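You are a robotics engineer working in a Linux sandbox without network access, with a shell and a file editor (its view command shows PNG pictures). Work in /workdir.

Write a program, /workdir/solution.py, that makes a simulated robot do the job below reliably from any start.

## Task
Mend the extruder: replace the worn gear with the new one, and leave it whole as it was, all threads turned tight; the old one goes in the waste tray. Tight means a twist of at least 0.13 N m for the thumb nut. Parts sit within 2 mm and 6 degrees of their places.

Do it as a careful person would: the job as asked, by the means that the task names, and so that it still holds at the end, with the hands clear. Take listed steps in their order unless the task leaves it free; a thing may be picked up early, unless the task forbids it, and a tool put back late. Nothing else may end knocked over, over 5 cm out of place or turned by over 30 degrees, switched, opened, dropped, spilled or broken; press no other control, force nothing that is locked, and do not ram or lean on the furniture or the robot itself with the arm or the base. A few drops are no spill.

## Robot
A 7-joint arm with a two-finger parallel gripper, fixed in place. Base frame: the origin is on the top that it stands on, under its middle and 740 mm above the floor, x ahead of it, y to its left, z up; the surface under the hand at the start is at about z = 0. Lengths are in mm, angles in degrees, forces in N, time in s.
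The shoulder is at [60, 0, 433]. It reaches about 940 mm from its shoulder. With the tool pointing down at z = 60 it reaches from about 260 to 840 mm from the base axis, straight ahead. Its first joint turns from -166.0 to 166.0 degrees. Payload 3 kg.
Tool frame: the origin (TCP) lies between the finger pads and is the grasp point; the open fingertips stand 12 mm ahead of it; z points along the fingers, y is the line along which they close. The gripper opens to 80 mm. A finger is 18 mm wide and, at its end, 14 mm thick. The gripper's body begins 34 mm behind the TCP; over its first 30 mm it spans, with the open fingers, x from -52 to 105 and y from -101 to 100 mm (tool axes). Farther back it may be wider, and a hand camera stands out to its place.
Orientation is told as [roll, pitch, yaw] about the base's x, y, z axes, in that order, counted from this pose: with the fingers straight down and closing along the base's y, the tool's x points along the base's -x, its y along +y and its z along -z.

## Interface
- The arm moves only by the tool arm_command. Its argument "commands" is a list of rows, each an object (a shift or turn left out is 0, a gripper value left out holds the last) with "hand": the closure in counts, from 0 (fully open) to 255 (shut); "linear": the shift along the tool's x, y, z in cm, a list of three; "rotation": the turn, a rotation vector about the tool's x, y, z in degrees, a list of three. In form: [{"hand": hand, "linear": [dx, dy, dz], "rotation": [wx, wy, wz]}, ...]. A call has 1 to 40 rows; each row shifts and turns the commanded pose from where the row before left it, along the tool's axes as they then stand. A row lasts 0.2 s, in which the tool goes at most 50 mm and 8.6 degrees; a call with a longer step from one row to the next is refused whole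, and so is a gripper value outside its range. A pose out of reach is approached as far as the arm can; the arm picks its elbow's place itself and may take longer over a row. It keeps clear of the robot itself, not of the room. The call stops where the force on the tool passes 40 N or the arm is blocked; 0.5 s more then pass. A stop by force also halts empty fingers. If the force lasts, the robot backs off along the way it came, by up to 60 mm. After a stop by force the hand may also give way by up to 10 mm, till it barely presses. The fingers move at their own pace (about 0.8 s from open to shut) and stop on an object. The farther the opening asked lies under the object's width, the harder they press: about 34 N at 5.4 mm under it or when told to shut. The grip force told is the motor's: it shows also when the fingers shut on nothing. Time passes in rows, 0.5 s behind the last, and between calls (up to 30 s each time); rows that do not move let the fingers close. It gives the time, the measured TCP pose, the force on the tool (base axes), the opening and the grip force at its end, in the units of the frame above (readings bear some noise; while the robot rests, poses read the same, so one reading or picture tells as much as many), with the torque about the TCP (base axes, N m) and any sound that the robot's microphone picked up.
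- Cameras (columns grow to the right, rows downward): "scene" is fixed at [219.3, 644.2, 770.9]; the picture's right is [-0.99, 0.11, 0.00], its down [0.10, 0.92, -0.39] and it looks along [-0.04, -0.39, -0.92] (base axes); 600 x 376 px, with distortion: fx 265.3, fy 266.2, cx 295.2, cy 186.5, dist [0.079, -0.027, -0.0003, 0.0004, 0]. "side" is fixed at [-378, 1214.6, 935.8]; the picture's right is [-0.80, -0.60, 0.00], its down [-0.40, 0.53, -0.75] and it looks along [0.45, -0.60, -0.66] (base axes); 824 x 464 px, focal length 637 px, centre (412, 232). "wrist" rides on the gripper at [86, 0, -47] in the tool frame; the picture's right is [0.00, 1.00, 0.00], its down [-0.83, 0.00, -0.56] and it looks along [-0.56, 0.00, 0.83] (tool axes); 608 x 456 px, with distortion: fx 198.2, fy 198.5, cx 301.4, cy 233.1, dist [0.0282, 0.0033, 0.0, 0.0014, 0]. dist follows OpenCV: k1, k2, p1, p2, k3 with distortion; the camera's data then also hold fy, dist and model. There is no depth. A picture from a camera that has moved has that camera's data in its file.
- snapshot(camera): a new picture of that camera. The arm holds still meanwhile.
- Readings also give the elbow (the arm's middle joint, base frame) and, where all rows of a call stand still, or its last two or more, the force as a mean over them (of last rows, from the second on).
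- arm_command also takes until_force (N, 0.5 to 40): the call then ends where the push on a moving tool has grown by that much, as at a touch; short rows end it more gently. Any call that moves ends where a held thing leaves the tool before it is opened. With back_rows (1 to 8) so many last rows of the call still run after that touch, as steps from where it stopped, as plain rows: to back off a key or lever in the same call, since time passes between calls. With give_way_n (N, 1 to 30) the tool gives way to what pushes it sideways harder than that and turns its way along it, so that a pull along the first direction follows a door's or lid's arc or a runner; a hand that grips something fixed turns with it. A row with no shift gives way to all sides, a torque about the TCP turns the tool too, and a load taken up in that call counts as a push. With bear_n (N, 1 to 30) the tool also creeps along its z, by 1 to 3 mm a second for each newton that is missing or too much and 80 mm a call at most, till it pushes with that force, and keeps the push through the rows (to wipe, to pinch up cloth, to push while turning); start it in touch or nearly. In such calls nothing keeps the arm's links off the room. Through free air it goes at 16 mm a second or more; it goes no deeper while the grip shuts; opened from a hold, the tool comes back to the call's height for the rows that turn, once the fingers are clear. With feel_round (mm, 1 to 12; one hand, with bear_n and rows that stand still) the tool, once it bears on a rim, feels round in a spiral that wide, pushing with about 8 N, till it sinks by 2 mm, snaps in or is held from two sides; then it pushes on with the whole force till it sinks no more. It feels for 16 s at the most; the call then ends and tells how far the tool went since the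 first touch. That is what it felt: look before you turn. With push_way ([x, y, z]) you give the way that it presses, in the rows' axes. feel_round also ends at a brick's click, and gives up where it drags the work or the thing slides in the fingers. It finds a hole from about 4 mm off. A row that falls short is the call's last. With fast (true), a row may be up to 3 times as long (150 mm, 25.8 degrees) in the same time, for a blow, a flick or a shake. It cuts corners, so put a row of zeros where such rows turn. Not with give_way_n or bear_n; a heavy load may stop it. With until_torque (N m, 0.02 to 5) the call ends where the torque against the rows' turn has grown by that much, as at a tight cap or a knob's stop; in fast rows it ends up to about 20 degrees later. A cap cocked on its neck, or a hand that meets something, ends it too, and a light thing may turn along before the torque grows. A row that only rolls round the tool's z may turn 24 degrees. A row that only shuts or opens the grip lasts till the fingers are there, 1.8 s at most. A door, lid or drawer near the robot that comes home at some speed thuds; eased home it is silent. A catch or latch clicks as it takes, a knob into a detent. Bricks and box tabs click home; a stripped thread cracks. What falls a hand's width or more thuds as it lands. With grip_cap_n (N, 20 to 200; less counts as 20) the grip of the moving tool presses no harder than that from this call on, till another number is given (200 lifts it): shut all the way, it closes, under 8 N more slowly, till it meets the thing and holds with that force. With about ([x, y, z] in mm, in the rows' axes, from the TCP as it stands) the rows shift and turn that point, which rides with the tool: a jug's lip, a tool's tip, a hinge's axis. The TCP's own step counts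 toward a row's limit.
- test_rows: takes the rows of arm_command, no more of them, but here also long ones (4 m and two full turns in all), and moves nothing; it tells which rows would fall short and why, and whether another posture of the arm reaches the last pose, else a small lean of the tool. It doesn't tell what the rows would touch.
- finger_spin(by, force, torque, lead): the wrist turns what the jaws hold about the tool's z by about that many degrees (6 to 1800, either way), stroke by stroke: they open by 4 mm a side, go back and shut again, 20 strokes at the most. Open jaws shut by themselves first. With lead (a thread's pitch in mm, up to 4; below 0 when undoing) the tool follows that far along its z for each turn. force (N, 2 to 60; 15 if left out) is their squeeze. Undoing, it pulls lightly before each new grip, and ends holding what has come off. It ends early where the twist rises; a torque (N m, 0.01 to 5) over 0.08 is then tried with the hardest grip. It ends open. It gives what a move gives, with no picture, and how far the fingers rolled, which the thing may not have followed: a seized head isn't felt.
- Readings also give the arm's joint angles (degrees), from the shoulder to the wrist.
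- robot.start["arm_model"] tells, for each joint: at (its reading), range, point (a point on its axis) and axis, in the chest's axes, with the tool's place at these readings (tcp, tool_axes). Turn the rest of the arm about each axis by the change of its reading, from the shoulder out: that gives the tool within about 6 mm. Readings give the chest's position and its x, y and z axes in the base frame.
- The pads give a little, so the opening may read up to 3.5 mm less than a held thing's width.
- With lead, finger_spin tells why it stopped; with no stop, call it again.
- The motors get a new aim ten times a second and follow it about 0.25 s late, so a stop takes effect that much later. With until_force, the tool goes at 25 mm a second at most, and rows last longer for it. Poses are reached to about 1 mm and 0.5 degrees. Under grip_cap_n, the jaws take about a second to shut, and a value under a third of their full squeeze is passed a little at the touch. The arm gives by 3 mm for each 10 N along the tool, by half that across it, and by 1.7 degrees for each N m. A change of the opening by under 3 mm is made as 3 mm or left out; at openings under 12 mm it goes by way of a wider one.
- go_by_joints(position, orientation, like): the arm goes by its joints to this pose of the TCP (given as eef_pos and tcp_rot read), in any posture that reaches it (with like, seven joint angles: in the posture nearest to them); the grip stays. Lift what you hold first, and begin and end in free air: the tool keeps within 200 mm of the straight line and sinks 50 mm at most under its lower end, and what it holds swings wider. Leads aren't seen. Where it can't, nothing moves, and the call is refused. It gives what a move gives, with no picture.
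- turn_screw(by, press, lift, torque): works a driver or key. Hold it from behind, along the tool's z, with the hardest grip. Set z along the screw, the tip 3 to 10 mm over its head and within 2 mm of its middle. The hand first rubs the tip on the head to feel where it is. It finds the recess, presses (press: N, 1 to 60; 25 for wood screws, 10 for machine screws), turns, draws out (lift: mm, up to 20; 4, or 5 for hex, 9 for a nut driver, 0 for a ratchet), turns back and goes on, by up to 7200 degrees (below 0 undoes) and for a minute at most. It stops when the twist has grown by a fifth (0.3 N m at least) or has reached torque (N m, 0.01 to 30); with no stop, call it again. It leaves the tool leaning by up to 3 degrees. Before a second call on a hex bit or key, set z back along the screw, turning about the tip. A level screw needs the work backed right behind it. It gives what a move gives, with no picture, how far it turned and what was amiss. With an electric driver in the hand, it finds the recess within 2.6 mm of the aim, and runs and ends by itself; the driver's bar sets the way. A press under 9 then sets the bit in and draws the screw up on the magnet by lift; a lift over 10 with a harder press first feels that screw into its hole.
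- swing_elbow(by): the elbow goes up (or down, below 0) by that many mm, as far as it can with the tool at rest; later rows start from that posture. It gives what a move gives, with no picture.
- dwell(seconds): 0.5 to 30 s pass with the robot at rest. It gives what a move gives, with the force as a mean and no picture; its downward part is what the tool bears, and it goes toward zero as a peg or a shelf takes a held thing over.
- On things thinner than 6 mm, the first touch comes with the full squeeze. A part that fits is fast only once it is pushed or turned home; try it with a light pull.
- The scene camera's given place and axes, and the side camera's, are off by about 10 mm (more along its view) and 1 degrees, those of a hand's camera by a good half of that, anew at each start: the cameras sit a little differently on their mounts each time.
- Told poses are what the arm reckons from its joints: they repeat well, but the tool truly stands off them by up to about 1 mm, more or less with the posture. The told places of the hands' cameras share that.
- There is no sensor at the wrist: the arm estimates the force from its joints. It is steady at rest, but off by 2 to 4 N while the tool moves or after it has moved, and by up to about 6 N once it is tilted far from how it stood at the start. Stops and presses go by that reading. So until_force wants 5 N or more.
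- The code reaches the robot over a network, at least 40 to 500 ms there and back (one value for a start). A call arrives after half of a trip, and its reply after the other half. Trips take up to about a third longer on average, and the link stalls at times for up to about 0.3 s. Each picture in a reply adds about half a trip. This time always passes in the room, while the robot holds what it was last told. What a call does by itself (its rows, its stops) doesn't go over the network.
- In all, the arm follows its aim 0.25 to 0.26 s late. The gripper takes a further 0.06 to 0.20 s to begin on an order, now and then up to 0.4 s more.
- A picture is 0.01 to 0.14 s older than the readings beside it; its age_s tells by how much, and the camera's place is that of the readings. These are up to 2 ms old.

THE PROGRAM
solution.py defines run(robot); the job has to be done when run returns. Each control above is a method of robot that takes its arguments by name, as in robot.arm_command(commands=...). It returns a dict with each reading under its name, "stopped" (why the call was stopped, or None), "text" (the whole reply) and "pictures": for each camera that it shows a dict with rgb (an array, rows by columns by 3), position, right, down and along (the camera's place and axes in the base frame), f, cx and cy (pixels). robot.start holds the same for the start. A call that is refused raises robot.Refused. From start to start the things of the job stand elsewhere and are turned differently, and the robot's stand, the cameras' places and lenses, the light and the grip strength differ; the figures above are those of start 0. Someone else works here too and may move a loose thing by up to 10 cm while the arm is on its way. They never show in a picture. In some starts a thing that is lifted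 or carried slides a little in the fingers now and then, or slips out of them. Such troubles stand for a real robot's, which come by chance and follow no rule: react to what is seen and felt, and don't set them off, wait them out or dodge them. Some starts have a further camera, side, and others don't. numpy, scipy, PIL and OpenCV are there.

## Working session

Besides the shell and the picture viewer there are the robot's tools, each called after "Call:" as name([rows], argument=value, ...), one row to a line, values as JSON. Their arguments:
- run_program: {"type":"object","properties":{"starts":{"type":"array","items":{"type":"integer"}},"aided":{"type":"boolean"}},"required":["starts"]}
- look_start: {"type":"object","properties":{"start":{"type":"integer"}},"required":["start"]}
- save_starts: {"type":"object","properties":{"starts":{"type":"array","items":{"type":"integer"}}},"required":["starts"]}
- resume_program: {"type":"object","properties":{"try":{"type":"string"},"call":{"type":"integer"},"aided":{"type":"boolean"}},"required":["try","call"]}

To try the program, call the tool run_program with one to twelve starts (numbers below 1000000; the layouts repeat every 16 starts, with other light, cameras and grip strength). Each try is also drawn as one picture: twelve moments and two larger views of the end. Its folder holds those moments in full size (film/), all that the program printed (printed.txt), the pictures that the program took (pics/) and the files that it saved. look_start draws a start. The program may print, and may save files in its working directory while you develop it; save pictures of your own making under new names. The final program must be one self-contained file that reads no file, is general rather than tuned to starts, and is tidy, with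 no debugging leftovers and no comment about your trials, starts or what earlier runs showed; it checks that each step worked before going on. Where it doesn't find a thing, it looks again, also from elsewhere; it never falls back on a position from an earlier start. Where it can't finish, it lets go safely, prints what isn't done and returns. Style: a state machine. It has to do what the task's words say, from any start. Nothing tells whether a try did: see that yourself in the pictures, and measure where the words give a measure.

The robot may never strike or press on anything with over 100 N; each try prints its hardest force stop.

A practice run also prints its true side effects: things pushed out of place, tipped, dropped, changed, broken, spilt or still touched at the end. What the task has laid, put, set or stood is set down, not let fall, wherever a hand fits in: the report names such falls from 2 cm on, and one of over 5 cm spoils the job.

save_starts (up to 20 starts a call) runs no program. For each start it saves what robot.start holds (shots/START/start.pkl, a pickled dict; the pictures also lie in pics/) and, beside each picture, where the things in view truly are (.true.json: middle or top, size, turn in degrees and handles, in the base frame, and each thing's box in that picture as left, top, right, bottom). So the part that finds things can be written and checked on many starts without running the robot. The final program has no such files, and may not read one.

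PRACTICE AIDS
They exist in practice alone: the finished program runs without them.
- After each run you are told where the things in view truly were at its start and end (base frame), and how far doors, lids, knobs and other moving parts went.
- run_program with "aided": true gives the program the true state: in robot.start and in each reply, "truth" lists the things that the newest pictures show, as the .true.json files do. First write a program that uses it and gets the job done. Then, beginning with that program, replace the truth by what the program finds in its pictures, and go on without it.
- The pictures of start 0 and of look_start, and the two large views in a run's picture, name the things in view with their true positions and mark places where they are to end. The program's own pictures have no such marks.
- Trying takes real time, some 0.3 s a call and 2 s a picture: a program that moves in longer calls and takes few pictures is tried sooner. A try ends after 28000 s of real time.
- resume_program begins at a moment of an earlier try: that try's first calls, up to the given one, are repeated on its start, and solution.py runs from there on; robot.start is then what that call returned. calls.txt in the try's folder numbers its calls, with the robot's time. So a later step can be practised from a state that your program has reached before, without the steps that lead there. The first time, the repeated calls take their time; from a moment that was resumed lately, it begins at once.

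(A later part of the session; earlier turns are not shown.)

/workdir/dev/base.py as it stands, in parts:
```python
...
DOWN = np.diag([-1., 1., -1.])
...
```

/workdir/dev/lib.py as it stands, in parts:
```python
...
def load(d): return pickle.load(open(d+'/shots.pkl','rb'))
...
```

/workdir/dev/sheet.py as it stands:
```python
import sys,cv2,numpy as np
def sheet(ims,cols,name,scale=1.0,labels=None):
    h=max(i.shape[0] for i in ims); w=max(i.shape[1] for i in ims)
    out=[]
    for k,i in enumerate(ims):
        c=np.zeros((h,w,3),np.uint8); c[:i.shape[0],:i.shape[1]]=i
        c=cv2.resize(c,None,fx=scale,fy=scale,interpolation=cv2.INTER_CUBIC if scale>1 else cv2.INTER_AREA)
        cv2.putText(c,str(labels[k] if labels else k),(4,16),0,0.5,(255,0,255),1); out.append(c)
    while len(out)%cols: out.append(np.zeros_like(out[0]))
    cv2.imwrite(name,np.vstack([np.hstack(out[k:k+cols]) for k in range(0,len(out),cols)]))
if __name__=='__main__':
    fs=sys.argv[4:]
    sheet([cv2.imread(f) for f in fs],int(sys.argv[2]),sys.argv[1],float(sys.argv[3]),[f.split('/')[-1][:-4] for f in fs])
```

View /workdir/v/a.png

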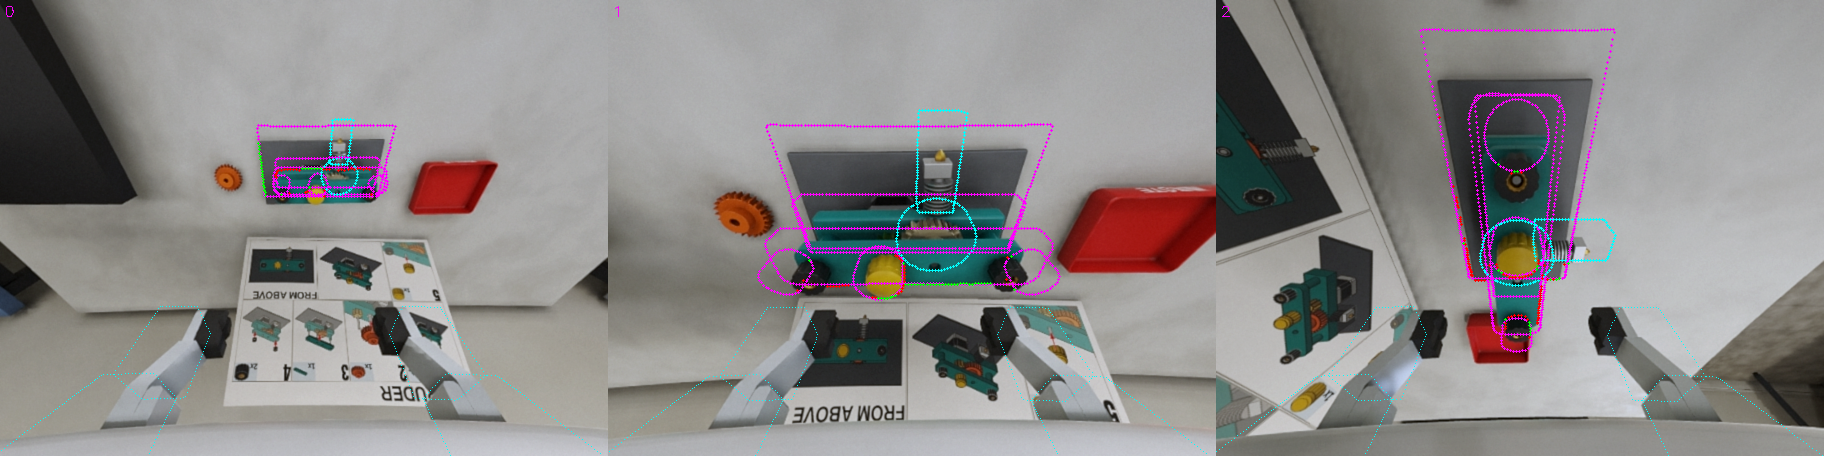

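```bash
cd /workdir; ls; ls src dev runs; wc -l src/*.py dev/*.py
```

```text
dev
pics
runs
shots
solution.py
src
start0
v
dev:
base.py
cal010.pkl
col.py
e1.py
e2.py
e3.py
e4.py
e5.py
e6.py
e7.py
e8.py
e9.py
geo.py
last.sh
lg.sh
lib.py
sheet.py
t1.py
t2.py
t3.py

runs:
002_start0
003_start0
004_start0
005_start0
006_start0
007_start0
008_start0
009_start0
010_start0
010_start1
010_start11
010_start12
010_start13
010_start15
010_start2
010_start3
010_start4
010_start5
010_start6
010_start8

src:
10_geometry.py
20_shapes.py
25_parts.py
30_vision.py
   74 src/10_geometry.py
   56 src/20_shapes.py
   21 src/25_parts.py
  263 src/30_vision.py
   59 dev/base.py
   28 dev/col.py
   21 dev/e1.py
   18 dev/e2.py
   16 dev/e3.py
   31 dev/e4.py
   27 dev/e5.py
   20 dev/e6.py
   19 dev/e7.py
   15 dev/e8.py
   20 dev/e9.py
   16 dev/geo.py
   30 dev/lib.py
   13 dev/sheet.py
   25 dev/t1.py
   63 dev/t2.py
    6 dev/t3.py
  841 total
```

```bash
cd /workdir; cat src/10_geometry.py src/20_shapes.py src/25_parts.py
```

```text
import math

import cv2
import numpy as np
from scipy.optimize import least_squares
from scipy.spatial.transform import Rotation


# ---------------------------------------------------------------- poses (4 x 4, mm, degrees)

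DOWN = np.diag([-1.0, 1.0, -1.0, 1.0])


def shift(x=0.0, y=0.0, z=0.0):
    pose = np.eye(4)
    pose[:3, 3] = x, y, z
    return pose


def turn(x=0.0, y=0.0, z=0.0):
    pose = np.eye(4)
    pose[:3, :3] = Rotation.from_rotvec([x, y, z], degrees=True).as_matrix()
    return pose


def twist(six):
    return shift(*six[:3]) @ turn(*six[3:])


def inverse(pose):
    return np.linalg.inv(pose)


def apply(pose, points):
    return np.asarray(points, float) @ pose[:3, :3].T + pose[:3, 3]


def place(pose):
    return pose[:3, 3].copy()


def heading(pose):
    """The turn about the vertical, read from the y axis so that it suits tool and part alike."""
    return math.degrees(math.atan2(-pose[0, 1], pose[1, 1]))


def tilt(pose):
    return math.degrees(math.acos(np.clip(pose[2, 2], -1, 1)))


def angle_between(a, b):
    return math.degrees(Rotation.from_matrix(a[:3, :3].T @ b[:3, :3]).magnitude())


def wrap(angle, period=360.0):
    return (angle + period / 2) % period - period / 2


def upright(point, yaw=0.0):
    return shift(*point) @ turn(z=yaw)


def pointing_down(point, yaw):
    return upright(point, yaw) @ DOWN


def length(vector):
    return float(np.linalg.norm(vector))


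def ramp(value, low, high):
    return np.clip((value - low) / (high - low), 0, 1)


# ---------------------------------------------------------------- shapes

def ring(radius, z, x=0.0, y=0.0, count=36):
    angles = np.linspace(0, 2 * math.pi, count, endpoint=False)
    return np.column_stack([x + radius * np.cos(angles), y + radius * np.sin(angles), np.full(count, z)])


def drum(radius, foot, top, x=0.0, y=0.0):
    return np.vstack([ring(radius, foot, x, y), ring(radius, top, x, y)])


def slab(half_x, half_y, foot, top, corner=0.5):
    rounding = drum(corner, foot, top)
    rounding[:, :2] += np.sign(rounding[:, :2] + 1e-9) * [half_x - corner, half_y - corner]
    return rounding


def box(xs, ys, zs):
    return np.array([[x, y, z] for x in xs for y in ys for z in zs], float)


class Outline:
    """The silhouette of a convex solid of one colour; without a colour it only hides things."""

    def __init__(self, corners, colour=None):
        self.corners, self.colour = corners, colour

    def moved(self, pose):
        return Outline(apply(pose, self.corners), self.colour)


class Rim:
    """The edge of a round mark or hole on a face, seen only from the side that the face is on."""

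    def __init__(self, corners, colour, facing=(0, 0, 1)):
        self.corners, self.colour, self.facing = corners, colour, np.array(facing, float)

    def moved(self, pose):
        return Rim(apply(pose, self.corners), self.colour, pose[:3, :3] @ self.facing)


def moved(shapes, pose):
    return [shape.moved(pose) for shape in shapes]


def finger_shapes(opening):
    """What the hand hides from its own camera, in the tool frame."""
    inner = opening / 2
    shapes = []
    for side in (-1, 1):
        tip = box((-10, 10), (side * (inner + 0.5), side * (inner + 15)), (-10, 12.5))
        root = box((-13, 13), (side * (inner + 8), side * (inner + 36)), (-45, -40))
        shapes += [Outline(tip), Outline(np.vstack([tip[tip[:, 2] < 0] + [0, side * 3, 0], root]))]
    return shapes + [Outline(box((-20, 24), (-100, 100), (-70, -43)))]


# ---------------------------------------------------------------- the extruder's parts

# The extruder's frame lies on the table under the cover's middle, with x toward the knob.
# A part's frame lies in the middle of its foot.

KNOB = [Outline(np.vstack([drum(12.65, 0.3, 14.8), ring(10.65, 16.7)]), "yellow")]
NUT = [Outline(drum(10.7, 1.0, 13.6), "black")]
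COVER = [Outline(slab(78.1, 18.1, 0, 9, corner=8.8), "teal")]

KNOB_SEAT = shift(16, 0, 96)
NUT_SEATS = [shift(66, 0, 95.5), shift(-66, 0, 95.5)]
COVER_SEAT = shift(0, 0, 86.5)
GEAR_SEAT = shift(-18, 0, 64)

BODY = [Outline(drum(26, 64, 76, x=-18)), Outline(box((-30, -6), (-72, -15), (38, 62))),
        Outline(slab(77.7, 21.5, 47.5, 60.3, corner=2), "teal"),
        Outline(slab(109.7, 59.8, 1.7, 7.1, corner=1), "grey")]
WHOLE = (moved(KNOB, KNOB_SEAT) + moved(NUT, NUT_SEATS[0]) + moved(NUT, NUT_SEATS[1])
         + moved(COVER, COVER_SEAT) + BODY)
```

```bash
cd /workdir; cat src/30_vision.py; cat dev/lib.py dev/t1.py
```

```text
# ---------------------------------------------------------------- pictures

def balance(rgb):
    """Scales a picture so that the table and the paper come out as 1."""
    pixels = rgb[::4, ::4].reshape(-1, 3).astype(np.float32)
    grey = pixels[np.ptp(pixels, axis=1) < 0.3 * pixels.max(axis=1) + 1]
    if len(grey) < 100:
        grey = pixels
    light = grey.sum(axis=1)
    white = np.median(grey[light >= np.percentile(light, 35)], axis=0)
    return rgb.astype(np.float32) / np.maximum(white, 1)


def colour_share(rgb, name):
    """How surely, from 0 to 1, balanced pixels have the named colour."""
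    if name.startswith("not "):
        return 1 - colour_share(rgb, name[4:])
    r, g, b = (rgb[..., k] + 0.03 for k in range(3))
    if name == "teal":
        return ramp(g / r, 1.15, 1.6) * ramp(b / g, 1.3, 1.15) * ramp(g, 0.1, 0.18)
    if name == "yellow":
        return ramp(b / g, 0.75, 0.45) * ramp(g / r, 0.6, 0.72) * ramp(r, 0.15, 0.3)
    if name == "brass":
        return ramp(b / r, 0.72, 0.45) * ramp(g / r, 0.35, 0.5) * ramp(r, 0.1, 0.22)
    if name == "orange":
        return ramp(g / r, 0.76, 0.62) * ramp((g - b) / r, 0.04, 0.12) * ramp(r, 0.12, 0.25)
    if name == "red":
        return ramp(g / r, 0.6, 0.35) * ramp((g - b) / r, 0.14, 0.07) * ramp(r, 0.15, 0.3)
    if name == "beige":
        return ramp(b / r, 0.9, 0.8) * ramp(b / r, 0.42, 0.55) * ramp(g / r, 0.76, 0.85) * ramp(r, 0.3, 0.5)
    top = np.maximum(np.maximum(r, g), b)
    plain = ramp(np.minimum(np.minimum(r, g), b) / top, 0.45, 0.7)
    if name == "black":
        return ramp(top, 0.55, 0.33) * plain
    if name == "dark":
        return ramp(top, 0.75, 0.35)
    if name == "grey":
        return ramp(top, 1.0, 0.5) * plain
    if name == "pale":
        return ramp(top, 0.55, 0.75) * ramp(np.minimum(np.minimum(r, g), b) / top, 0.7, 0.85)
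    raise KeyError(name)


def sample(image, uv):
    uv = np.asarray(uv, np.float32)
    flat = uv.reshape(-1, 2)
    padded = np.pad(flat, ((0, -len(flat) % 512), (0, 0))).reshape(-1, 512, 2)
    values = cv2.remap(image, padded, None, cv2.INTER_LINEAR, borderMode=cv2.BORDER_REPLICATE)
    return values.reshape((-1,) + image.shape[2:])[:len(flat)].reshape(uv.shape[:-1] + image.shape[2:])


class View:
    """One picture with its camera; a hand picture also knows the tool's pose and opening."""

    def __init__(self, picture, tool=None, opening=80.0, mount_error=np.eye(4)):
        self.rgb = balance(np.asarray(picture["rgb"])[..., :3])
        self.size = np.array(self.rgb.shape[1::-1])
        self.focal = np.array([picture["f"], picture.get("fy", picture["f"])], float)
        self.middle = np.array([picture["cx"], picture["cy"]], float) - 0.5
        self.dist = np.array(picture.get("dist", np.zeros(5)), float)
        axes = np.column_stack([picture["right"], picture["down"], picture["along"]])
        self.told = shift(*picture["position"])
        self.told[:3, :3] = Rotation.from_matrix(axes).as_matrix()
        self.pose = self.told @ mount_error
        self.tool, self.opening = tool, opening
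        self.maps = {}

    def colour(self, name):
        if name not in self.maps:
            self.maps[name] = colour_share(cv2.GaussianBlur(self.rgb, (0, 0), 0.7), name).astype(np.float32)
        return self.maps[name]

    def flatten(self, points, camera=None):
        """Undistorted image coordinates (in focal lengths) and depths of points in the base frame."""
        local = apply(inverse(self.pose if camera is None else camera), points)
        return local[..., :2] / np.maximum(local[..., 2:], 1.0), local[..., 2]

    def project(self, points, camera=None):
        flat = np.clip(self.flatten(points, camera)[0], -2.5, 2.5)
        x, y = flat[..., 0], flat[..., 1]
        k1, k2, p1, p2, k3 = self.dist
        r2 = x * x + y * y
        gain = np.maximum(1 + r2 * (k1 + r2 * (k2 + r2 * k3)), 0.8)
        bent = np.stack([x * gain + 2 * p1 * x * y + p2 * (r2 + 2 * x * x),
                         y * gain + p1 * (r2 + 2 * y * y) + 2 * p2 * x * y], axis=-1)
        return bent * self.focal + self.middle

    def on_level(self, uv, z):
        """Where the rays through these pixels meet the height z."""
        bent = (np.asarray(uv, float).reshape(-1, 1, 2) - self.middle) / self.focal
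        flat = cv2.undistortPoints(bent, np.eye(3), self.dist).reshape(-1, 2)
        rays = np.column_stack([flat, np.ones(len(flat))]) @ self.pose[:3, :3].T
        eye = place(self.pose)
        return eye + rays * ((z - eye[2]) / np.minimum(rays[:, 2], -0.05))[:, None]

    def hand(self):
        return [] if self.tool is None else moved(finger_shapes(self.opening), self.tool)

    def behind(self, points, shapes, margin=0.0):
        """Which points lie within the silhouette of any of the shapes, widened by margin pixels."""
        flat = self.flatten(points)[0]
        hidden = np.zeros(flat.shape[:-1], bool)
        for shape in shapes:
            corners, depth = self.flatten(shape.corners)
            if depth.max() < 5:
                continue
            hull = corners[convex_order(corners)]
            normals = outward_normals(hull)
            hidden |= (flat @ normals.T - (hull * normals).sum(axis=1)).max(axis=-1) < margin / self.focal[0]
        return hidden

    def shows(self, points, hiders=(), margin=2.0):
        uv = self.project(points)
        inside = ((uv > 3) & (uv < self.size - 4)).all(axis=-1) & (self.flatten(points)[1] > 15)
        return inside & ~self.behind(points, self.hand() + list(hiders), margin)

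    def share(self, points, colour):
        return sample(self.colour(colour), self.project(points))

    def blobs(self, colour, smallest=6):
        """The pixels of each patch of a colour."""
        count, labels, stats, _ = cv2.connectedComponentsWithStats((self.colour(colour) > 0.5).astype(np.uint8))
        return [np.argwhere(labels == k)[:, ::-1].astype(float)
                for k in range(1, count) if stats[k, cv2.CC_STAT_AREA] >= smallest]


def convex_order(flat):
    return cv2.convexHull(flat.astype(np.float32), returnPoints=False).ravel()


def outward_normals(hull):
    sides = np.roll(hull, -1, axis=0) - hull
    normals = np.column_stack([sides[:, 1], -sides[:, 0]])
    return normals / np.maximum(np.linalg.norm(normals, axis=1, keepdims=True), 1e-12)


# ---------------------------------------------------------------- fitting shapes to edges

def contour(view, shape, pose, spacing=3.0):
    """Evenly spaced points (own frame) along a shape's outline, and their outward normals in the picture."""
    corners = apply(pose, shape.corners)
    flat, depth = view.flatten(corners)
    eye = place(view.pose) - corners.mean(axis=0)
    averted = isinstance(shape, Rim) and (pose[:3, :3] @ shape.facing) @ eye < 0.25 * length(eye)
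    if depth.min() < 15 or averted:
        return np.zeros((0, 3)), np.zeros((0, 2))
    order = convex_order(flat)
    loop = np.append(order, order[0])
    run = np.append(0, np.cumsum(np.linalg.norm(np.diff(flat[loop], axis=0), axis=1))) * view.focal[0]
    stops = np.linspace(0, run[-1], int(np.clip(run[-1] / spacing, 16, 300)), endpoint=False)
    points = np.column_stack([np.interp(stops, run, shape.corners[loop, k]) for k in range(3)])
    uv = view.project(apply(pose, points))
    along = np.roll(uv, -1, axis=0) - np.roll(uv, 1, axis=0)
    normals = np.column_stack([along[:, 1], -along[:, 0]])
    return points, normals / np.maximum(np.linalg.norm(normals, axis=1, keepdims=True), 1e-9)


def find_edges(view, uv, normals, colour, reach):
    """For each pixel, how far along its normal the colour ends, and whether it clearly does."""
    step, side = 0.5, 4
    offsets = np.arange(-reach - side * step, reach + side * step + 0.01, step)
    track = uv[:, None] + offsets[:, None] * normals[:, None]
    share, rgb = sample(view.colour(colour), track), sample(view.rgb, track)
    fall = share[:, :-2 * side] - share[:, 2 * side:]
    slope = np.linalg.norm(rgb[:, side + 2:2 - side] - rgb[:, side - 2:-2 - side], axis=2)
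    best = np.argmax(fall * slope * (1 - 0.3 * np.abs(offsets[side:-side]) / reach), axis=1)
    rows = np.arange(len(uv))
    window = rgb[rows[:, None], best[:, None] + np.arange(2 * side + 1)]
    jump = window[:, 0] - window[:, -1]
    mix = ((window - window[:, -1:]) * jump[:, None]).sum(axis=2) / np.maximum((jump ** 2).sum(axis=1), 1e-6)[:, None]
    distance = offsets[best] + step * (np.clip(mix, 0, 1).sum(axis=1) - 0.5)
    return distance, (fall[rows, best] > 0.25) & (np.linalg.norm(jump, axis=1) > 0.12)


def match(view, shapes, pose, reach, hiders=()):
    """Pairs outline points with edges in the picture. Shapes listed first hide those after them.

    Returns the points (own frame), their normals, the edges' pixels and how many points were in sight.
    """
    hiders = list(hiders)
    found, in_sight = [(np.zeros((0, 3)), np.zeros((0, 2)), np.zeros((0, 2)))], 0
    for shape in shapes:
        if shape.colour:
            points, normals = contour(view, shape, pose)
            seen = view.shows(apply(pose, points), hiders)
            if seen.any():
                points, normals = points[seen], normals[seen]
                uv = view.project(apply(pose, points))
                distance, clear = find_edges(view, uv, normals, shape.colour, reach)
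                found.append((points[clear], normals[clear], (uv + distance[:, None] * normals)[clear]))
                in_sight += len(points)
        if isinstance(shape, Outline):
            hiders.append(shape.moved(pose))
    return (*(np.vstack(column) for column in zip(*found)), in_sight)


def edge_gaps(view, matches, pose, camera=None):
    points, normals, edges, _ = matches
    return ((view.project(apply(pose, points), camera) - edges) * normals).sum(axis=1)


def soften(gaps, scale):
    """Residuals whose squares make a Cauchy loss."""
    return np.sign(gaps) * scale * np.sqrt(np.log1p((gaps / scale) ** 2))


def fit(views, shapes, guess, slack, reaches=(8, 4, 2), hiders=()):
    """Moves a guessed pose till the shapes lie on the pictures' edges.

    slack: the expected error along and about each of the part's own axes; 0 holds that one still.
    Returns the pose and the share of the outline in sight that lies on an edge.
    """
    slack = np.array(slack, float)
    free = np.zeros(6)
    for reach in reaches:
        matches = [match(view, shapes, guess @ twist(free * slack), reach, hiders) for view in views]

        def residuals(values):
            pose = guess @ twist(values * slack)
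            gaps = [edge_gaps(view, pairs, pose) for view, pairs in zip(views, matches)]
            return np.append(soften(np.concatenate(gaps), reach / 4), values)

        free = least_squares(residuals, free, max_nfev=15).x
    pose = guess @ twist(free * slack)
    return pose, agreement(views, shapes, pose, hiders)


def agreement(views, shapes, pose, hiders=()):
    hits = total = 0
    for view in views:
        matches = match(view, shapes, pose, 2, hiders)
        hits += int((np.abs(edge_gaps(view, matches, pose)) < 1.2).sum())
        total += matches[3]
    return hits / max(total, 20)


def calibrate(views, shapes, guess, mount_error, reaches):
    """Finds how the hand camera sits on its mount, together with the pose of the thing that it saw."""
    slack = np.array([6, 6, 6, 1, 1, 1, 15, 15, 5], float)
    free = np.zeros(9)

    def unpack(values):
        values = values * slack
        return mount_error @ twist(values[:6]), guess @ upright((*values[6:8], 0), values[8])

    for reach in reaches:
        mount, pose = unpack(free)
        for view in views:
            view.pose = view.told @ mount
        matches = [match(view, shapes, pose, reach) for view in views]

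        def residuals(values):
            mount, pose = unpack(values)
            gaps = [edge_gaps(view, pairs, pose, view.told @ mount) for view, pairs in zip(views, matches)]
            return np.append(soften(np.concatenate(gaps), max(reach / 4, 0.8)), 3 * values)

        free = least_squares(residuals, free, max_nfev=15).x
    mount, pose = unpack(free)
    for view in views:
        view.pose = view.told @ mount
    return mount, pose


import sys,glob,pickle,time
sys.path.insert(0,'/workdir/dev')
from sheet import sheet
for f in sorted(glob.glob('/workdir/src/[0-9]*.py')): exec(compile(open(f).read(),f,'exec'))
np.set_printoptions(precision=2, suppress=True, linewidth=200)
def toview(x,mount=np.eye(4)):
    T=shift(*x['p']); T[:3,:3]=x['R']
    return View(x['pic'],T,x['w'],mount)
def load(d): return pickle.load(open(d+'/shots.pkl','rb'))
def tpose(x,name,k=0):
    o=[o for o in x['truth'] if o['name']==name][k]
    return upright((*o['centre'][:2],0),o['yaw'])
def draw(view,shapes,pose,scale=2,reach=2,crop=None,hiders=(),hand=True,im=None):
    if im is None:
        im=np.clip(view.rgb[...,::-1]*170,0,255).astype(np.uint8)
        im=cv2.resize(im,None,fx=scale,fy=scale,interpolation=cv2.INTER_CUBIC)
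    def px(uv): return tuple(int(v) for v in np.round((uv+0.5)*scale-0.5))
    for s in shapes:
        P,n=contour(view,s,pose)
        for uv in view.project(apply(pose,P)): cv2.circle(im,px(uv),1,(255,0,255) if s.colour else (255,255,0),-1)
    if hand:
        for s in view.hand():
            P,n=contour(view,s,np.eye(4))
            for uv in view.project(P): cv2.circle(im,px(uv),0,(255,255,0),-1)
    m=match(view,shapes,pose,reach,hiders)
    for uv,g in zip(m[2],edge_gaps(view,m,pose)): cv2.circle(im,px(uv),1,(0,255,0) if abs(g)<1.2 else (0,0,255),-1)
    if crop is not None:
        c=np.array(px(view.project(crop[0]))); h=crop[1]
        im=cv2.copyMakeBorder(im,h,h,h,h,0); c=np.clip(c,0,[im.shape[1]-2*h,im.shape[0]-2*h]); im=im[c[1]:c[1]+2*h,c[0]:c[0]+2*h]
    return im
from lib import *
def model(d):
    return [Outline(drum(d['kr'],96.3,d['kt'],16),'yellow'),
     Outline(drum(d['nr'],95.5,d['nt'],66),'black'),Outline(drum(d['nr'],95.5,d['nt'],-66),'black'),
     Outline(slab(d['cx'],d['cy'],d['cb'],d['ct'],6),'teal'),
     Outline(drum(26,64,76,-18)),Outline(box((-30,-6),(-72,-15),(38,62))),
     Outline(slab(d['sx'],d['sy'],d['sb'],d['st'],2),'teal'),
     Outline(box((-72,72),(-22,22),(3,50))),
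     Outline(slab(d['px'],d['py'],0,d['pt'],1),'grey')]
D=dict(kr=12.7,kt=113,nr=10.7,nt=109.3,cx=78,cy=18,cb=86.5,ct=95.5,sx=78,sy=19,sb=48,st=62,px=110,py=60,pt=3)
if __name__=='__main__':
  out={}
  for d in sorted(glob.glob('/workdir/runs/010_*')):
    S={x['tag']:x for x in load(d)}; t0=time.time()
    M=model(D); E0=tpose(S['over'],'gear cover'); E=E0; mount=np.eye(4); V=[]
    for t in ('over','c0','c1','c2','c3','c4','c5','c6'):
        V.append(toview(S[t],mount))
        if t in('over','c0','c1','c2'): mount,E=calibrate(V,M,E,mount,(14,7,3))
    mount,E=calibrate(V[1:],M,E,mount,(5,3,2))
    rv=Rotation.from_matrix(mount[:3,:3]).as_rotvec(degrees=True)
    print(d[-8:],place(mount),rv,'E',place(E)[:2]-place(E0)[:2],round(heading(E)-heading(E0),2),[round(agreement([v],M,E),2) for v in V[1:]],round(time.time()-t0,1))
    print('     per view',*[place(fit([v],M,E,(5,5,5,0,0,2),(3,2))[0])-place(E) for v in V[1:]])
    out[d]=(mount,E)
    if d.endswith('start4'): sheet([draw(V[k],M,E,2)[:800,200:1050] for k in (2,3)],2,'/workdir/v/a.png')
  pickle.dump(out,open('/workdir/dev/cal010.pkl','wb'))
```

```bash
cd /workdir; cat dev/base.py dev/e9.py dev/sheet.py dev/last.sh dev/lg.sh
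```

```text
import math, time, pickle
import numpy as np, cv2
from scipy.spatial.transform import Rotation as Ro
np.set_printoptions(precision=2, suppress=True, linewidth=200)
DOWN = np.diag([-1., 1., -1.])
def rot(rpy): return Ro.from_euler('xyz', rpy, degrees=True).as_matrix() @ DOWN
def log(*a):
    with open('log.txt', 'a') as f: print(*a, file=f)
STD = {'time_s','eef_pos','tcp_rot','wrist_force','torque','grip_width','finger_force','joint angles','elbow','chest position','chest axes','stopped','text','truth','pictures',"joints allow a turn about the tool's z of"}
class A:
    def __init__(s, robot):
        s.r = robot; s.last = robot.start; s.n = 0; s.shots = []
        s.sync()
    def sync(s): s.cp, s.cR = s.p, s.R
    @property
    def p(s): return np.array(s.last['eef_pos'], float)
    @property
    def R(s): return rot(s.last['tcp_rot'])
    def show(s, tag):
        l = s.last
        extra = {k: v for k, v in l.items() if k not in STD}
        log(f'#{s.n}', tag, '| t', l['time_s'], 'p', l['eef_pos'], 'r', l['tcp_rot'], 'F', l['wrist_force'], 'T', l['torque'], 'w', l['grip_width'], l['finger_force'], l['stopped'] or '', extra or '')
    def rows(s, p, R, step=40., turn=8.):
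        p0, R0 = s.cp, s.cR
        rv = Ro.from_matrix(R0.T @ R).as_rotvec()
        n = max(1, math.ceil(np.linalg.norm(p - p0) / step), math.ceil(np.degrees(np.linalg.norm(rv)) / turn))
        out = []
        for i in range(n):
            Ri = R0 @ Ro.from_rotvec(rv * i / n).as_matrix()
            out.append({'linear': (Ri.T @ (p - p0) / n / 10).tolist(), 'rotation': np.degrees(rv / n).tolist()})
        return out
    def go(s, p, rpy=None, step=40., turn=8., hand=None, tag='go', rest=0, **kw):
        R = s.cR if rpy is None else rot(rpy)
        rows = s.rows(np.array(p, float), R, step, turn) + [{'linear': [0, 0, 0]} for _ in range(rest)]
        if hand is not None: rows[0]['hand'] = int(round(255 * (1 - hand / 80)))
        for k in range(0, len(rows), 40):
            s.last = s.r.arm_command(commands=rows[k:k + 40], **kw); s.n += 1
        s.cp, s.cR = np.array(p, float), R
        if s.last['stopped'] or np.linalg.norm(s.p - s.cp) > 8: s.sync()
        s.show(f'{tag} {np.array(p)} {rpy} {kw or ""}')
    def cmd(s, rows, tag='cmd', sync=False, **kw):
        s.last = s.r.arm_command(commands=rows, **kw); s.n += 1; s.show(f'{tag} {kw or ""}')
        if sync or s.last['stopped']: s.sync()
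        else:
            for r in rows:
                s.cp = s.cp + s.cR @ np.array(r.get('linear', [0, 0, 0])) * 10
                s.cR = s.cR @ Ro.from_rotvec(r.get('rotation', [0, 0, 0]), degrees=True).as_matrix()
    def grip(s, mm, **kw):
        s.cmd([{'hand': int(round(255 * (1 - mm / 80)))}], tag=f'grip {mm}', **kw)
    def call(s, name, **kw):
        s.last = getattr(s.r, name)(**kw); s.n += 1; s.show(f'{name} {kw}'); s.sync()
    def snap(s, cam='wrist', tag='', see=None):
        r = s.r.snapshot(camera=cam); s.n += 1
        s.shots.append(dict(tag=tag, cam=cam, pic=r['pictures'][cam], p=s.p, R=s.R, truth=r.get('truth'), w=s.last['grip_width']))
        pickle.dump(s.shots, open('shots.pkl', 'wb'))
        log(f'#{s.n} snap', cam, tag, [(o['centre'], o['yaw'], o['tilt']) for o in truth(r, see)] if see else '')
        return r
def truth(r, name):
    return [o for o in r['truth'] if o['name'] == name]
def run(robot):
    a = A(robot)
    o = truth(robot.start, 'gear cover')[0]; c = np.array(o['centre']); yaw = o['yaw']
    g = np.array(truth(robot.start, 'new gear')[0]['centre'])
    E = Ro.from_euler('z', yaw, degrees=True).as_matrix()
    def L(x, y, z): return np.array([c[0], c[1], 0]) + E @ [x, y, z]
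    a.go([a.p[0], a.p[1], 340])
    a.go(L(40, -20, 330), [0,0,yaw+90]); a.snap(tag='over')
    a.go(L(0, 0, 200), [0,0,yaw+90]); a.snap(tag='c0')
    a.go(L(0, 0, 145), [0,0,yaw+90]); a.snap(tag='c1')
    a.go(L(0, 0, 145), [0,0,yaw+180]); a.snap(tag='c2')
    a.go(L(0, 0, 145), [0,0,yaw+270]); a.snap(tag='c3')
    a.go(L(0, 0, 145), [0,0,yaw+340]); a.snap(tag='c4')
    log(a.last['joint angles'])
    a.go(L(0, 0, 145), [0,0,yaw+180]); 
    a.go(L(-66, 0, 145), [0,0,yaw+180]); a.snap(tag='c5')
    a.go(L(66, 0, 145), [0,0,yaw+180]); a.snap(tag='c6')
    a.go(L(0, -180, 200), [0,0,yaw+180]); a.snap(tag='park')
    a.go([g[0], g[1], 130]); a.snap(tag='gear')
    log(a.last['joint angles'])
import sys,cv2,numpy as np
def sheet(ims,cols,name,scale=1.0,labels=None):
    h=max(i.shape[0] for i in ims); w=max(i.shape[1] for i in ims)
    out=[]
    for k,i in enumerate(ims):
        c=np.zeros((h,w,3),np.uint8); c[:i.shape[0],:i.shape[1]]=i
        c=cv2.resize(c,None,fx=scale,fy=scale,interpolation=cv2.INTER_CUBIC if scale>1 else cv2.INTER_AREA)
        cv2.putText(c,str(labels[k] if labels else k),(4,16),0,0.5,(255,0,255),1); out.append(c)
    while len(out)%cols: out.append(np.zeros_like(out[0]))
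    cv2.imwrite(name,np.vstack([np.hstack(out[k:k+cols]) for k in range(0,len(out),cols)]))
if __name__=='__main__':
    fs=sys.argv[4:]
    sheet([cv2.imread(f) for f in fs],int(sys.argv[2]),sys.argv[1],float(sys.argv[3]),[f.split('/')[-1][:-4] for f in fs])
#!/bin/bash
d=$(ls -d runs/* | tail -1); echo $d
#!/bin/bash
d=${1:-$(ls -d /workdir/runs/* | tail -1)}
sed -e "s/{'stopped in row.*//" -e 's/the force on the tool changed.*/TOUCH/' -e "s/'mean force': /m/" $d/log.txt | grep -v -e '150\] None'
```

View /workdir/start0/pics/000_scene.png

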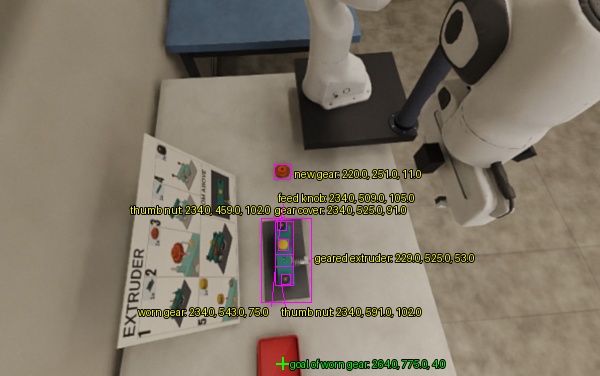

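```bash
cd /workdir; python3 - <<'E'
import sys; sys.path.insert(0,'dev')
from lib import *
import json
for s in range(16):
    st=pickle.load(open(f'shots/{s}/start.pkl','rb'))
    fs=sorted(glob.glob(f'shots/{s}/*')); 
    if s==0: print(fs, st.keys())
    w=st['pictures']['wrist']
    R=Rotation.from_euler('xyz',st['tcp_rot'],degrees=True).as_matrix()@DOWN[:3,:3]
    print(s,list(st['pictures']),np.array(st['eef_pos']),np.array(st['tcp_rot']),R.T@(np.array(w['position'])-st['eef_pos']),R.T@w['along'],w['rgb'].shape,round(w['f']),'scene',np.array(st['pictures']['scene']['position']),st['pictures']['scene']['rgb'].shape[:2],round(st['pictures']['scene']['f']))
E
ls pics | head; ls shots/0
```

```text
['shots/0/pics', 'shots/0/start.pkl'] dict_keys(['stopped', 'text', 'time_s', 'eef_pos', 'tcp_rot', 'wrist_force', 'torque', 'grip_width', 'finger_force', 'joint angles', 'elbow', 'chest position', 'chest axes', 'pictures', 'arm_model'])
0 ['scene', 'wrist', 'side'] [-38.8 467.2 369.8] [0. 0. 0.] [ 84.9   0.1 -47.7] [-0.56  0.    0.83] (456, 608, 3) 198 scene [219.3 644.2 770.9] (376, 600) 265
1 ['scene', 'wrist', 'side'] [417.4 247.5 358.1] [0. 0. 0.] [ 85.1  -0.6 -47.5] [-0.56 -0.    0.83] (456, 608, 3) 198 scene [ 62.4 646.1 617.1] (376, 600) 276
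2 ['scene', 'wrist', 'side'] [ 93.2 374.4 298.3] [0. 0. 0.] [ 86.8   0.  -47.6] [-0.56 -0.    0.83] (456, 608, 3) 198 scene [ 51.3 644.1 610.9] (376, 600) 272
3 ['scene', 'wrist', 'side'] [-108.1  545.9  288.5] [0. 0. 0.] [ 79.2   0.6 -36.5] [-0.56  0.    0.83] (456, 608, 3) 198 scene [214.6 645.7 611.3] (376, 600) 294
4 ['scene', 'wrist', 'side'] [181.3 360.1 369.1] [0. 0. 0.] [ 85.7  -0.4 -47.4] [-0.56 -0.    0.83] (456, 608, 3) 198 scene [222.1 645.6 770.5] (376, 600) 265
5 ['scene', 'wrist', 'side'] [504.6 242.7 287.1] [0. 0. 0.] [ 84.8   0.  -47.1] [-0.56 -0.    0.83] (456, 608, 3) 198 scene [219.2 644.6 770.8] (376, 600) 230
6 ['scene', 'wrist', 'side'] [211.7 508.8 364. ] [0. 0. 0.] [ 84.8  -0.4 -47.3] [-0.56 -0.    0.83] (456, 608, 3) 198 scene [ 211.7 -640.8  776.1] (376, 600) 226
7 ['scene', 'wrist', 'side'] [ 18.9 388.7 297.8] [0.  0.1 0. ] [ 84.98   0.5  -47.25] [-0.56  0.    0.83] (456, 608, 3) 198 scene [391.7 646.4 612.7] (376, 600) 276
8 ['scene', 'wrist', 'side'] [208.8 395.1 319.3] [0. 0. 0.] [ 85.2   0.  -47.7] [-0.56 -0.    0.83] (456, 608, 3) 198 scene [393.5 499.7 771.2] (376, 600) 300
9 ['scene', 'wrist', 'side'] [-157.8  489.8  336.3] [0. 0. 0.] [ 86.4  -0.6 -47.5] [-0.56  0.    0.83] (456, 608, 3) 198 scene [215.9 503.1 770.6] (376, 600) 261
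10 ['scene', 'wrist', 'side'] [329.1 346.3 333.5] [0.  0.  0.2] [ 85.2   0.3 -47.3] [-0.56 -0.    0.83] (456, 608, 3) 198 scene [ 55.  502.6 770.8] (376, 600) 303
11 ['scene', 'wrist', 'side'] [-54.  407.1 301.4] [0.1 0.1 0.1] [ 84.98   0.53 -47.35] [-0.56 -0.    0.83] (456, 608, 3) 198 scene [392.  503.1 612.4] (376, 600) 287
12 ['scene', 'wrist', 'side'] [490.9 -76.8 285.5] [ 0.1 -0.1 -0.4] [ 85.31  -0.81 -47.45] [-0.56 -0.    0.83] (456, 608, 3) 198 scene [227.1 490.6 775.3] (376, 600) 277
13 ['scene', 'wrist', 'side'] [ 12.1 482.6 336.6] [ 0.1 -0.1  0. ] [ 86.02   0.58 -47.55] [-0.56  0.    0.83] (456, 608, 3) 198 scene [225.  651.  770.5] (376, 600) 208
14 ['scene', 'wrist', 'side'] [110.7 542.8 312. ] [0. 0. 0.] [ 86.3  -0.6 -47.5] [-0.56  0.    0.83] (456, 608, 3) 198 scene [223.3 500.3 610. ] (376, 600) 208
15 ['scene', 'wrist', 'side'] [516.1 217.1 317. ] [0.  0.  0.1] [ 86.6    0.55 -47.6 ] [-0.56 -0.    0.83] (456, 608, 3) 198 scene [ 52.5 643.5 771.4] (376, 600) 274
pics
start.pkl
```

```bash
cd /workdir; for d in 005 006 008; do echo == $d; bash dev/lg.sh runs/${d}_start0 | grep -v snap | cut -c1-330 | grep -i -e spin -e grip ; done | cut -c1-330 | head -60
```

```text
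== 005
#8 grip 40  | t 246.7 p [99.4, 670.0, 14.7] r [0.0, -0.2, 90.1] F [-0.8, -0.1, 1.7] T [-0.1, -0.07, 0.05] w 40.1 0.0  {m[-0.86, -0.08, 1.85]}
#15 finger_spin {'by': -1800, 'lead': -1.0, 'force': 30} | t 319.7 p [233.6, 459.2, 113.0] r [0.0, -0.2, -59.3] F [-0.8, -0.5, 1.5] T [0.05, -0.1, 0.0] w 34.2 0.0  {m[-0.87, -0.54, 1.5], 'fingers rolled': -930.0, 'strokes': 6}
#18 finger_spin {'by': -1800, 'lead': -1.0, 'force': 30} | t 394.1 p [233.3, 459.7, 115.1] r [0.4, 0.1, -59.0] F [-0.2, 0.5, -0.2] T [-0.03, -0.18, -0.06] w 34.2 0.0  {m[-0.22, 0.43, -0.14], 'fingers rolled': -900.0, 'strokes': 6}
#28 grip 50  | t 410.8 p [101.1, 528.7, 26.7] r [-0.2, 0.6, 89.9] F [-0.8, -2.3, 2.5] T [0.29, -0.43, -0.41] w 50.2 0.0  {m[-1.13, -2.06, 2.36], 'stops so far': '1, the hardest at 40 N'}
#38 grip 0  | t 424.9 p [234.0, 525.7, 99.6] r [0.7, 0.3, 90.3] F [-2.9, -0.5, 1.3] T [0.09, -0.06, 0.0] w 35.0 34.0  {m[-1.85, -0.15, 1.43], 'stops so far': '1, the hardest at 40 N'}
#53 grip 50  | t 448.1 p [30.2, 564.9, 108.8] r [0.6, -0.7, 90.0] F [-0.1, 0.1, 0.6] T [-0.07, -0.11, 0.11] w 50.2 0.1  {m[0.68, -1.04, -0.03], 'stops so far': '2, the hardest at 54 N'}
== 006
#2 finger_spin {'by': -1800, 'lead': -1.0, 'force': 30} | t 425.6 p [233.5, 459.0, 120.4] r [-0.2, -0.6, -59.3] F [-1.6, -0.2, 0.1] T [-0.07, -0.25, -0.16] w 21.2 28.3 it has come off its thread and is still held {'fingers rolled': -360.0, 'strokes': 3}
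#12 grip 50  | t 443.8 p [99.2, 448.9, 13.8] r [0.0, -0.1, 90.6] F [0.3, -0.2, 1.7] T [-0.03, -0.05, 0.1] w 50.2 0.0  {m[0.28, -0.22, 1.75]}
#22 grip 0  | t 458.2 p [234.0, 524.3, 100.6] r [0.3, 0.2, 89.8] F [-3.9, -0.6, 1.4] T [0.05, -0.1, -0.06] w 35.2 33.9  {m[-3.14, -0.83, 1.99]}
#36 grip 50  | t 478.8 p [11.2, 560.2, 14.0] r [0.2, 0.2, 89.8] F [0.1, 0.2, 1.8] T [-0.02, -0.18, 0.0] w 50.2 0.0  {m[0.06, 0.09, 1.81]}
== 008
#3 grip 45  | t 565.8 p [233.5, 543.5, 88.6] r [0.3, 0.2, 89.9] F [-0.2, 0.1, 0.4] T [0.03, -0.03, -0.01] w 44.8 0.0  {m[-0.21, 0.03, 0.57]}
#9 grip 0  | t 575.5 p [10.6, 562.0, 12.3] r [0.1, 0.0, 89.8] F [0.7, 1.4, 3.3] T [0.15, 0.07, -0.01] w 35.0 34.0  {m[0.7, 0.4, 3.97]}
#24 grip 52  | t 595.2 p [233.5, 525.9, 98.7] r [0.0, -0.2, 89.8] F [-0.8, -0.5, 1.8] T [-0.04, -0.17, -0.05] w 52.1 0.2  {m[-0.81, -0.45, 1.88]}
#30 grip 0  | t 603.8 p [99.3, 670.0, 12.4] r [0.0, 0.1, 89.8] F [-0.4, -0.6, 1.2] T [-0.04, -0.19, 0.0] w 21.2 33.7  {m[-0.35, -0.57, 1.22]}
#38 finger_spin {'by': 1800, 'lead': 1.0, 'force': 30, 'torque': 0.2} | t 674.8 p [232.3, 591.1, 111.4] r [0.2, 0.9, -60.2] F [-1.3, -0.8, 0.9] T [0.05, -0.33, 0.07] w 34.2 0.0  {m[-1.2, -0.77, 0.95], 'fingers rolled': 1050.0, 'strokes': 7}
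#41 finger_spin {'by': 1800, 'lead': 1.0, 'force': 30, 'torque': 0.2} | t 736.3 p [232.6, 591.1, 108.7] r [-0.4, 0.2, -60.4] F [-0.6, -0.2, -0.2] T [-0.08, -0.18, 0.08] w 33.8 0.0  {m[-0.6, -0.22, 0.1], 'fingers rolled': 900.0, 'strokes': 6}
#44 finger_spin {'by': 1800, 'lead': 1.0, 'force': 30, 'torque': 0.2} | t 771.6 p [231.9, 591.5, 107.9] r [0.0, 0.1, 136.7] F [-1.0, -0.8, 0.4] T [0.04, -0.12, 0.02] w 32.9 0.1 the twist at the wrist rose to the torque asked for {m[-1.0, -0.74, 0.41], 'fingers rolled': 209.0, 'strokes': 4}
```

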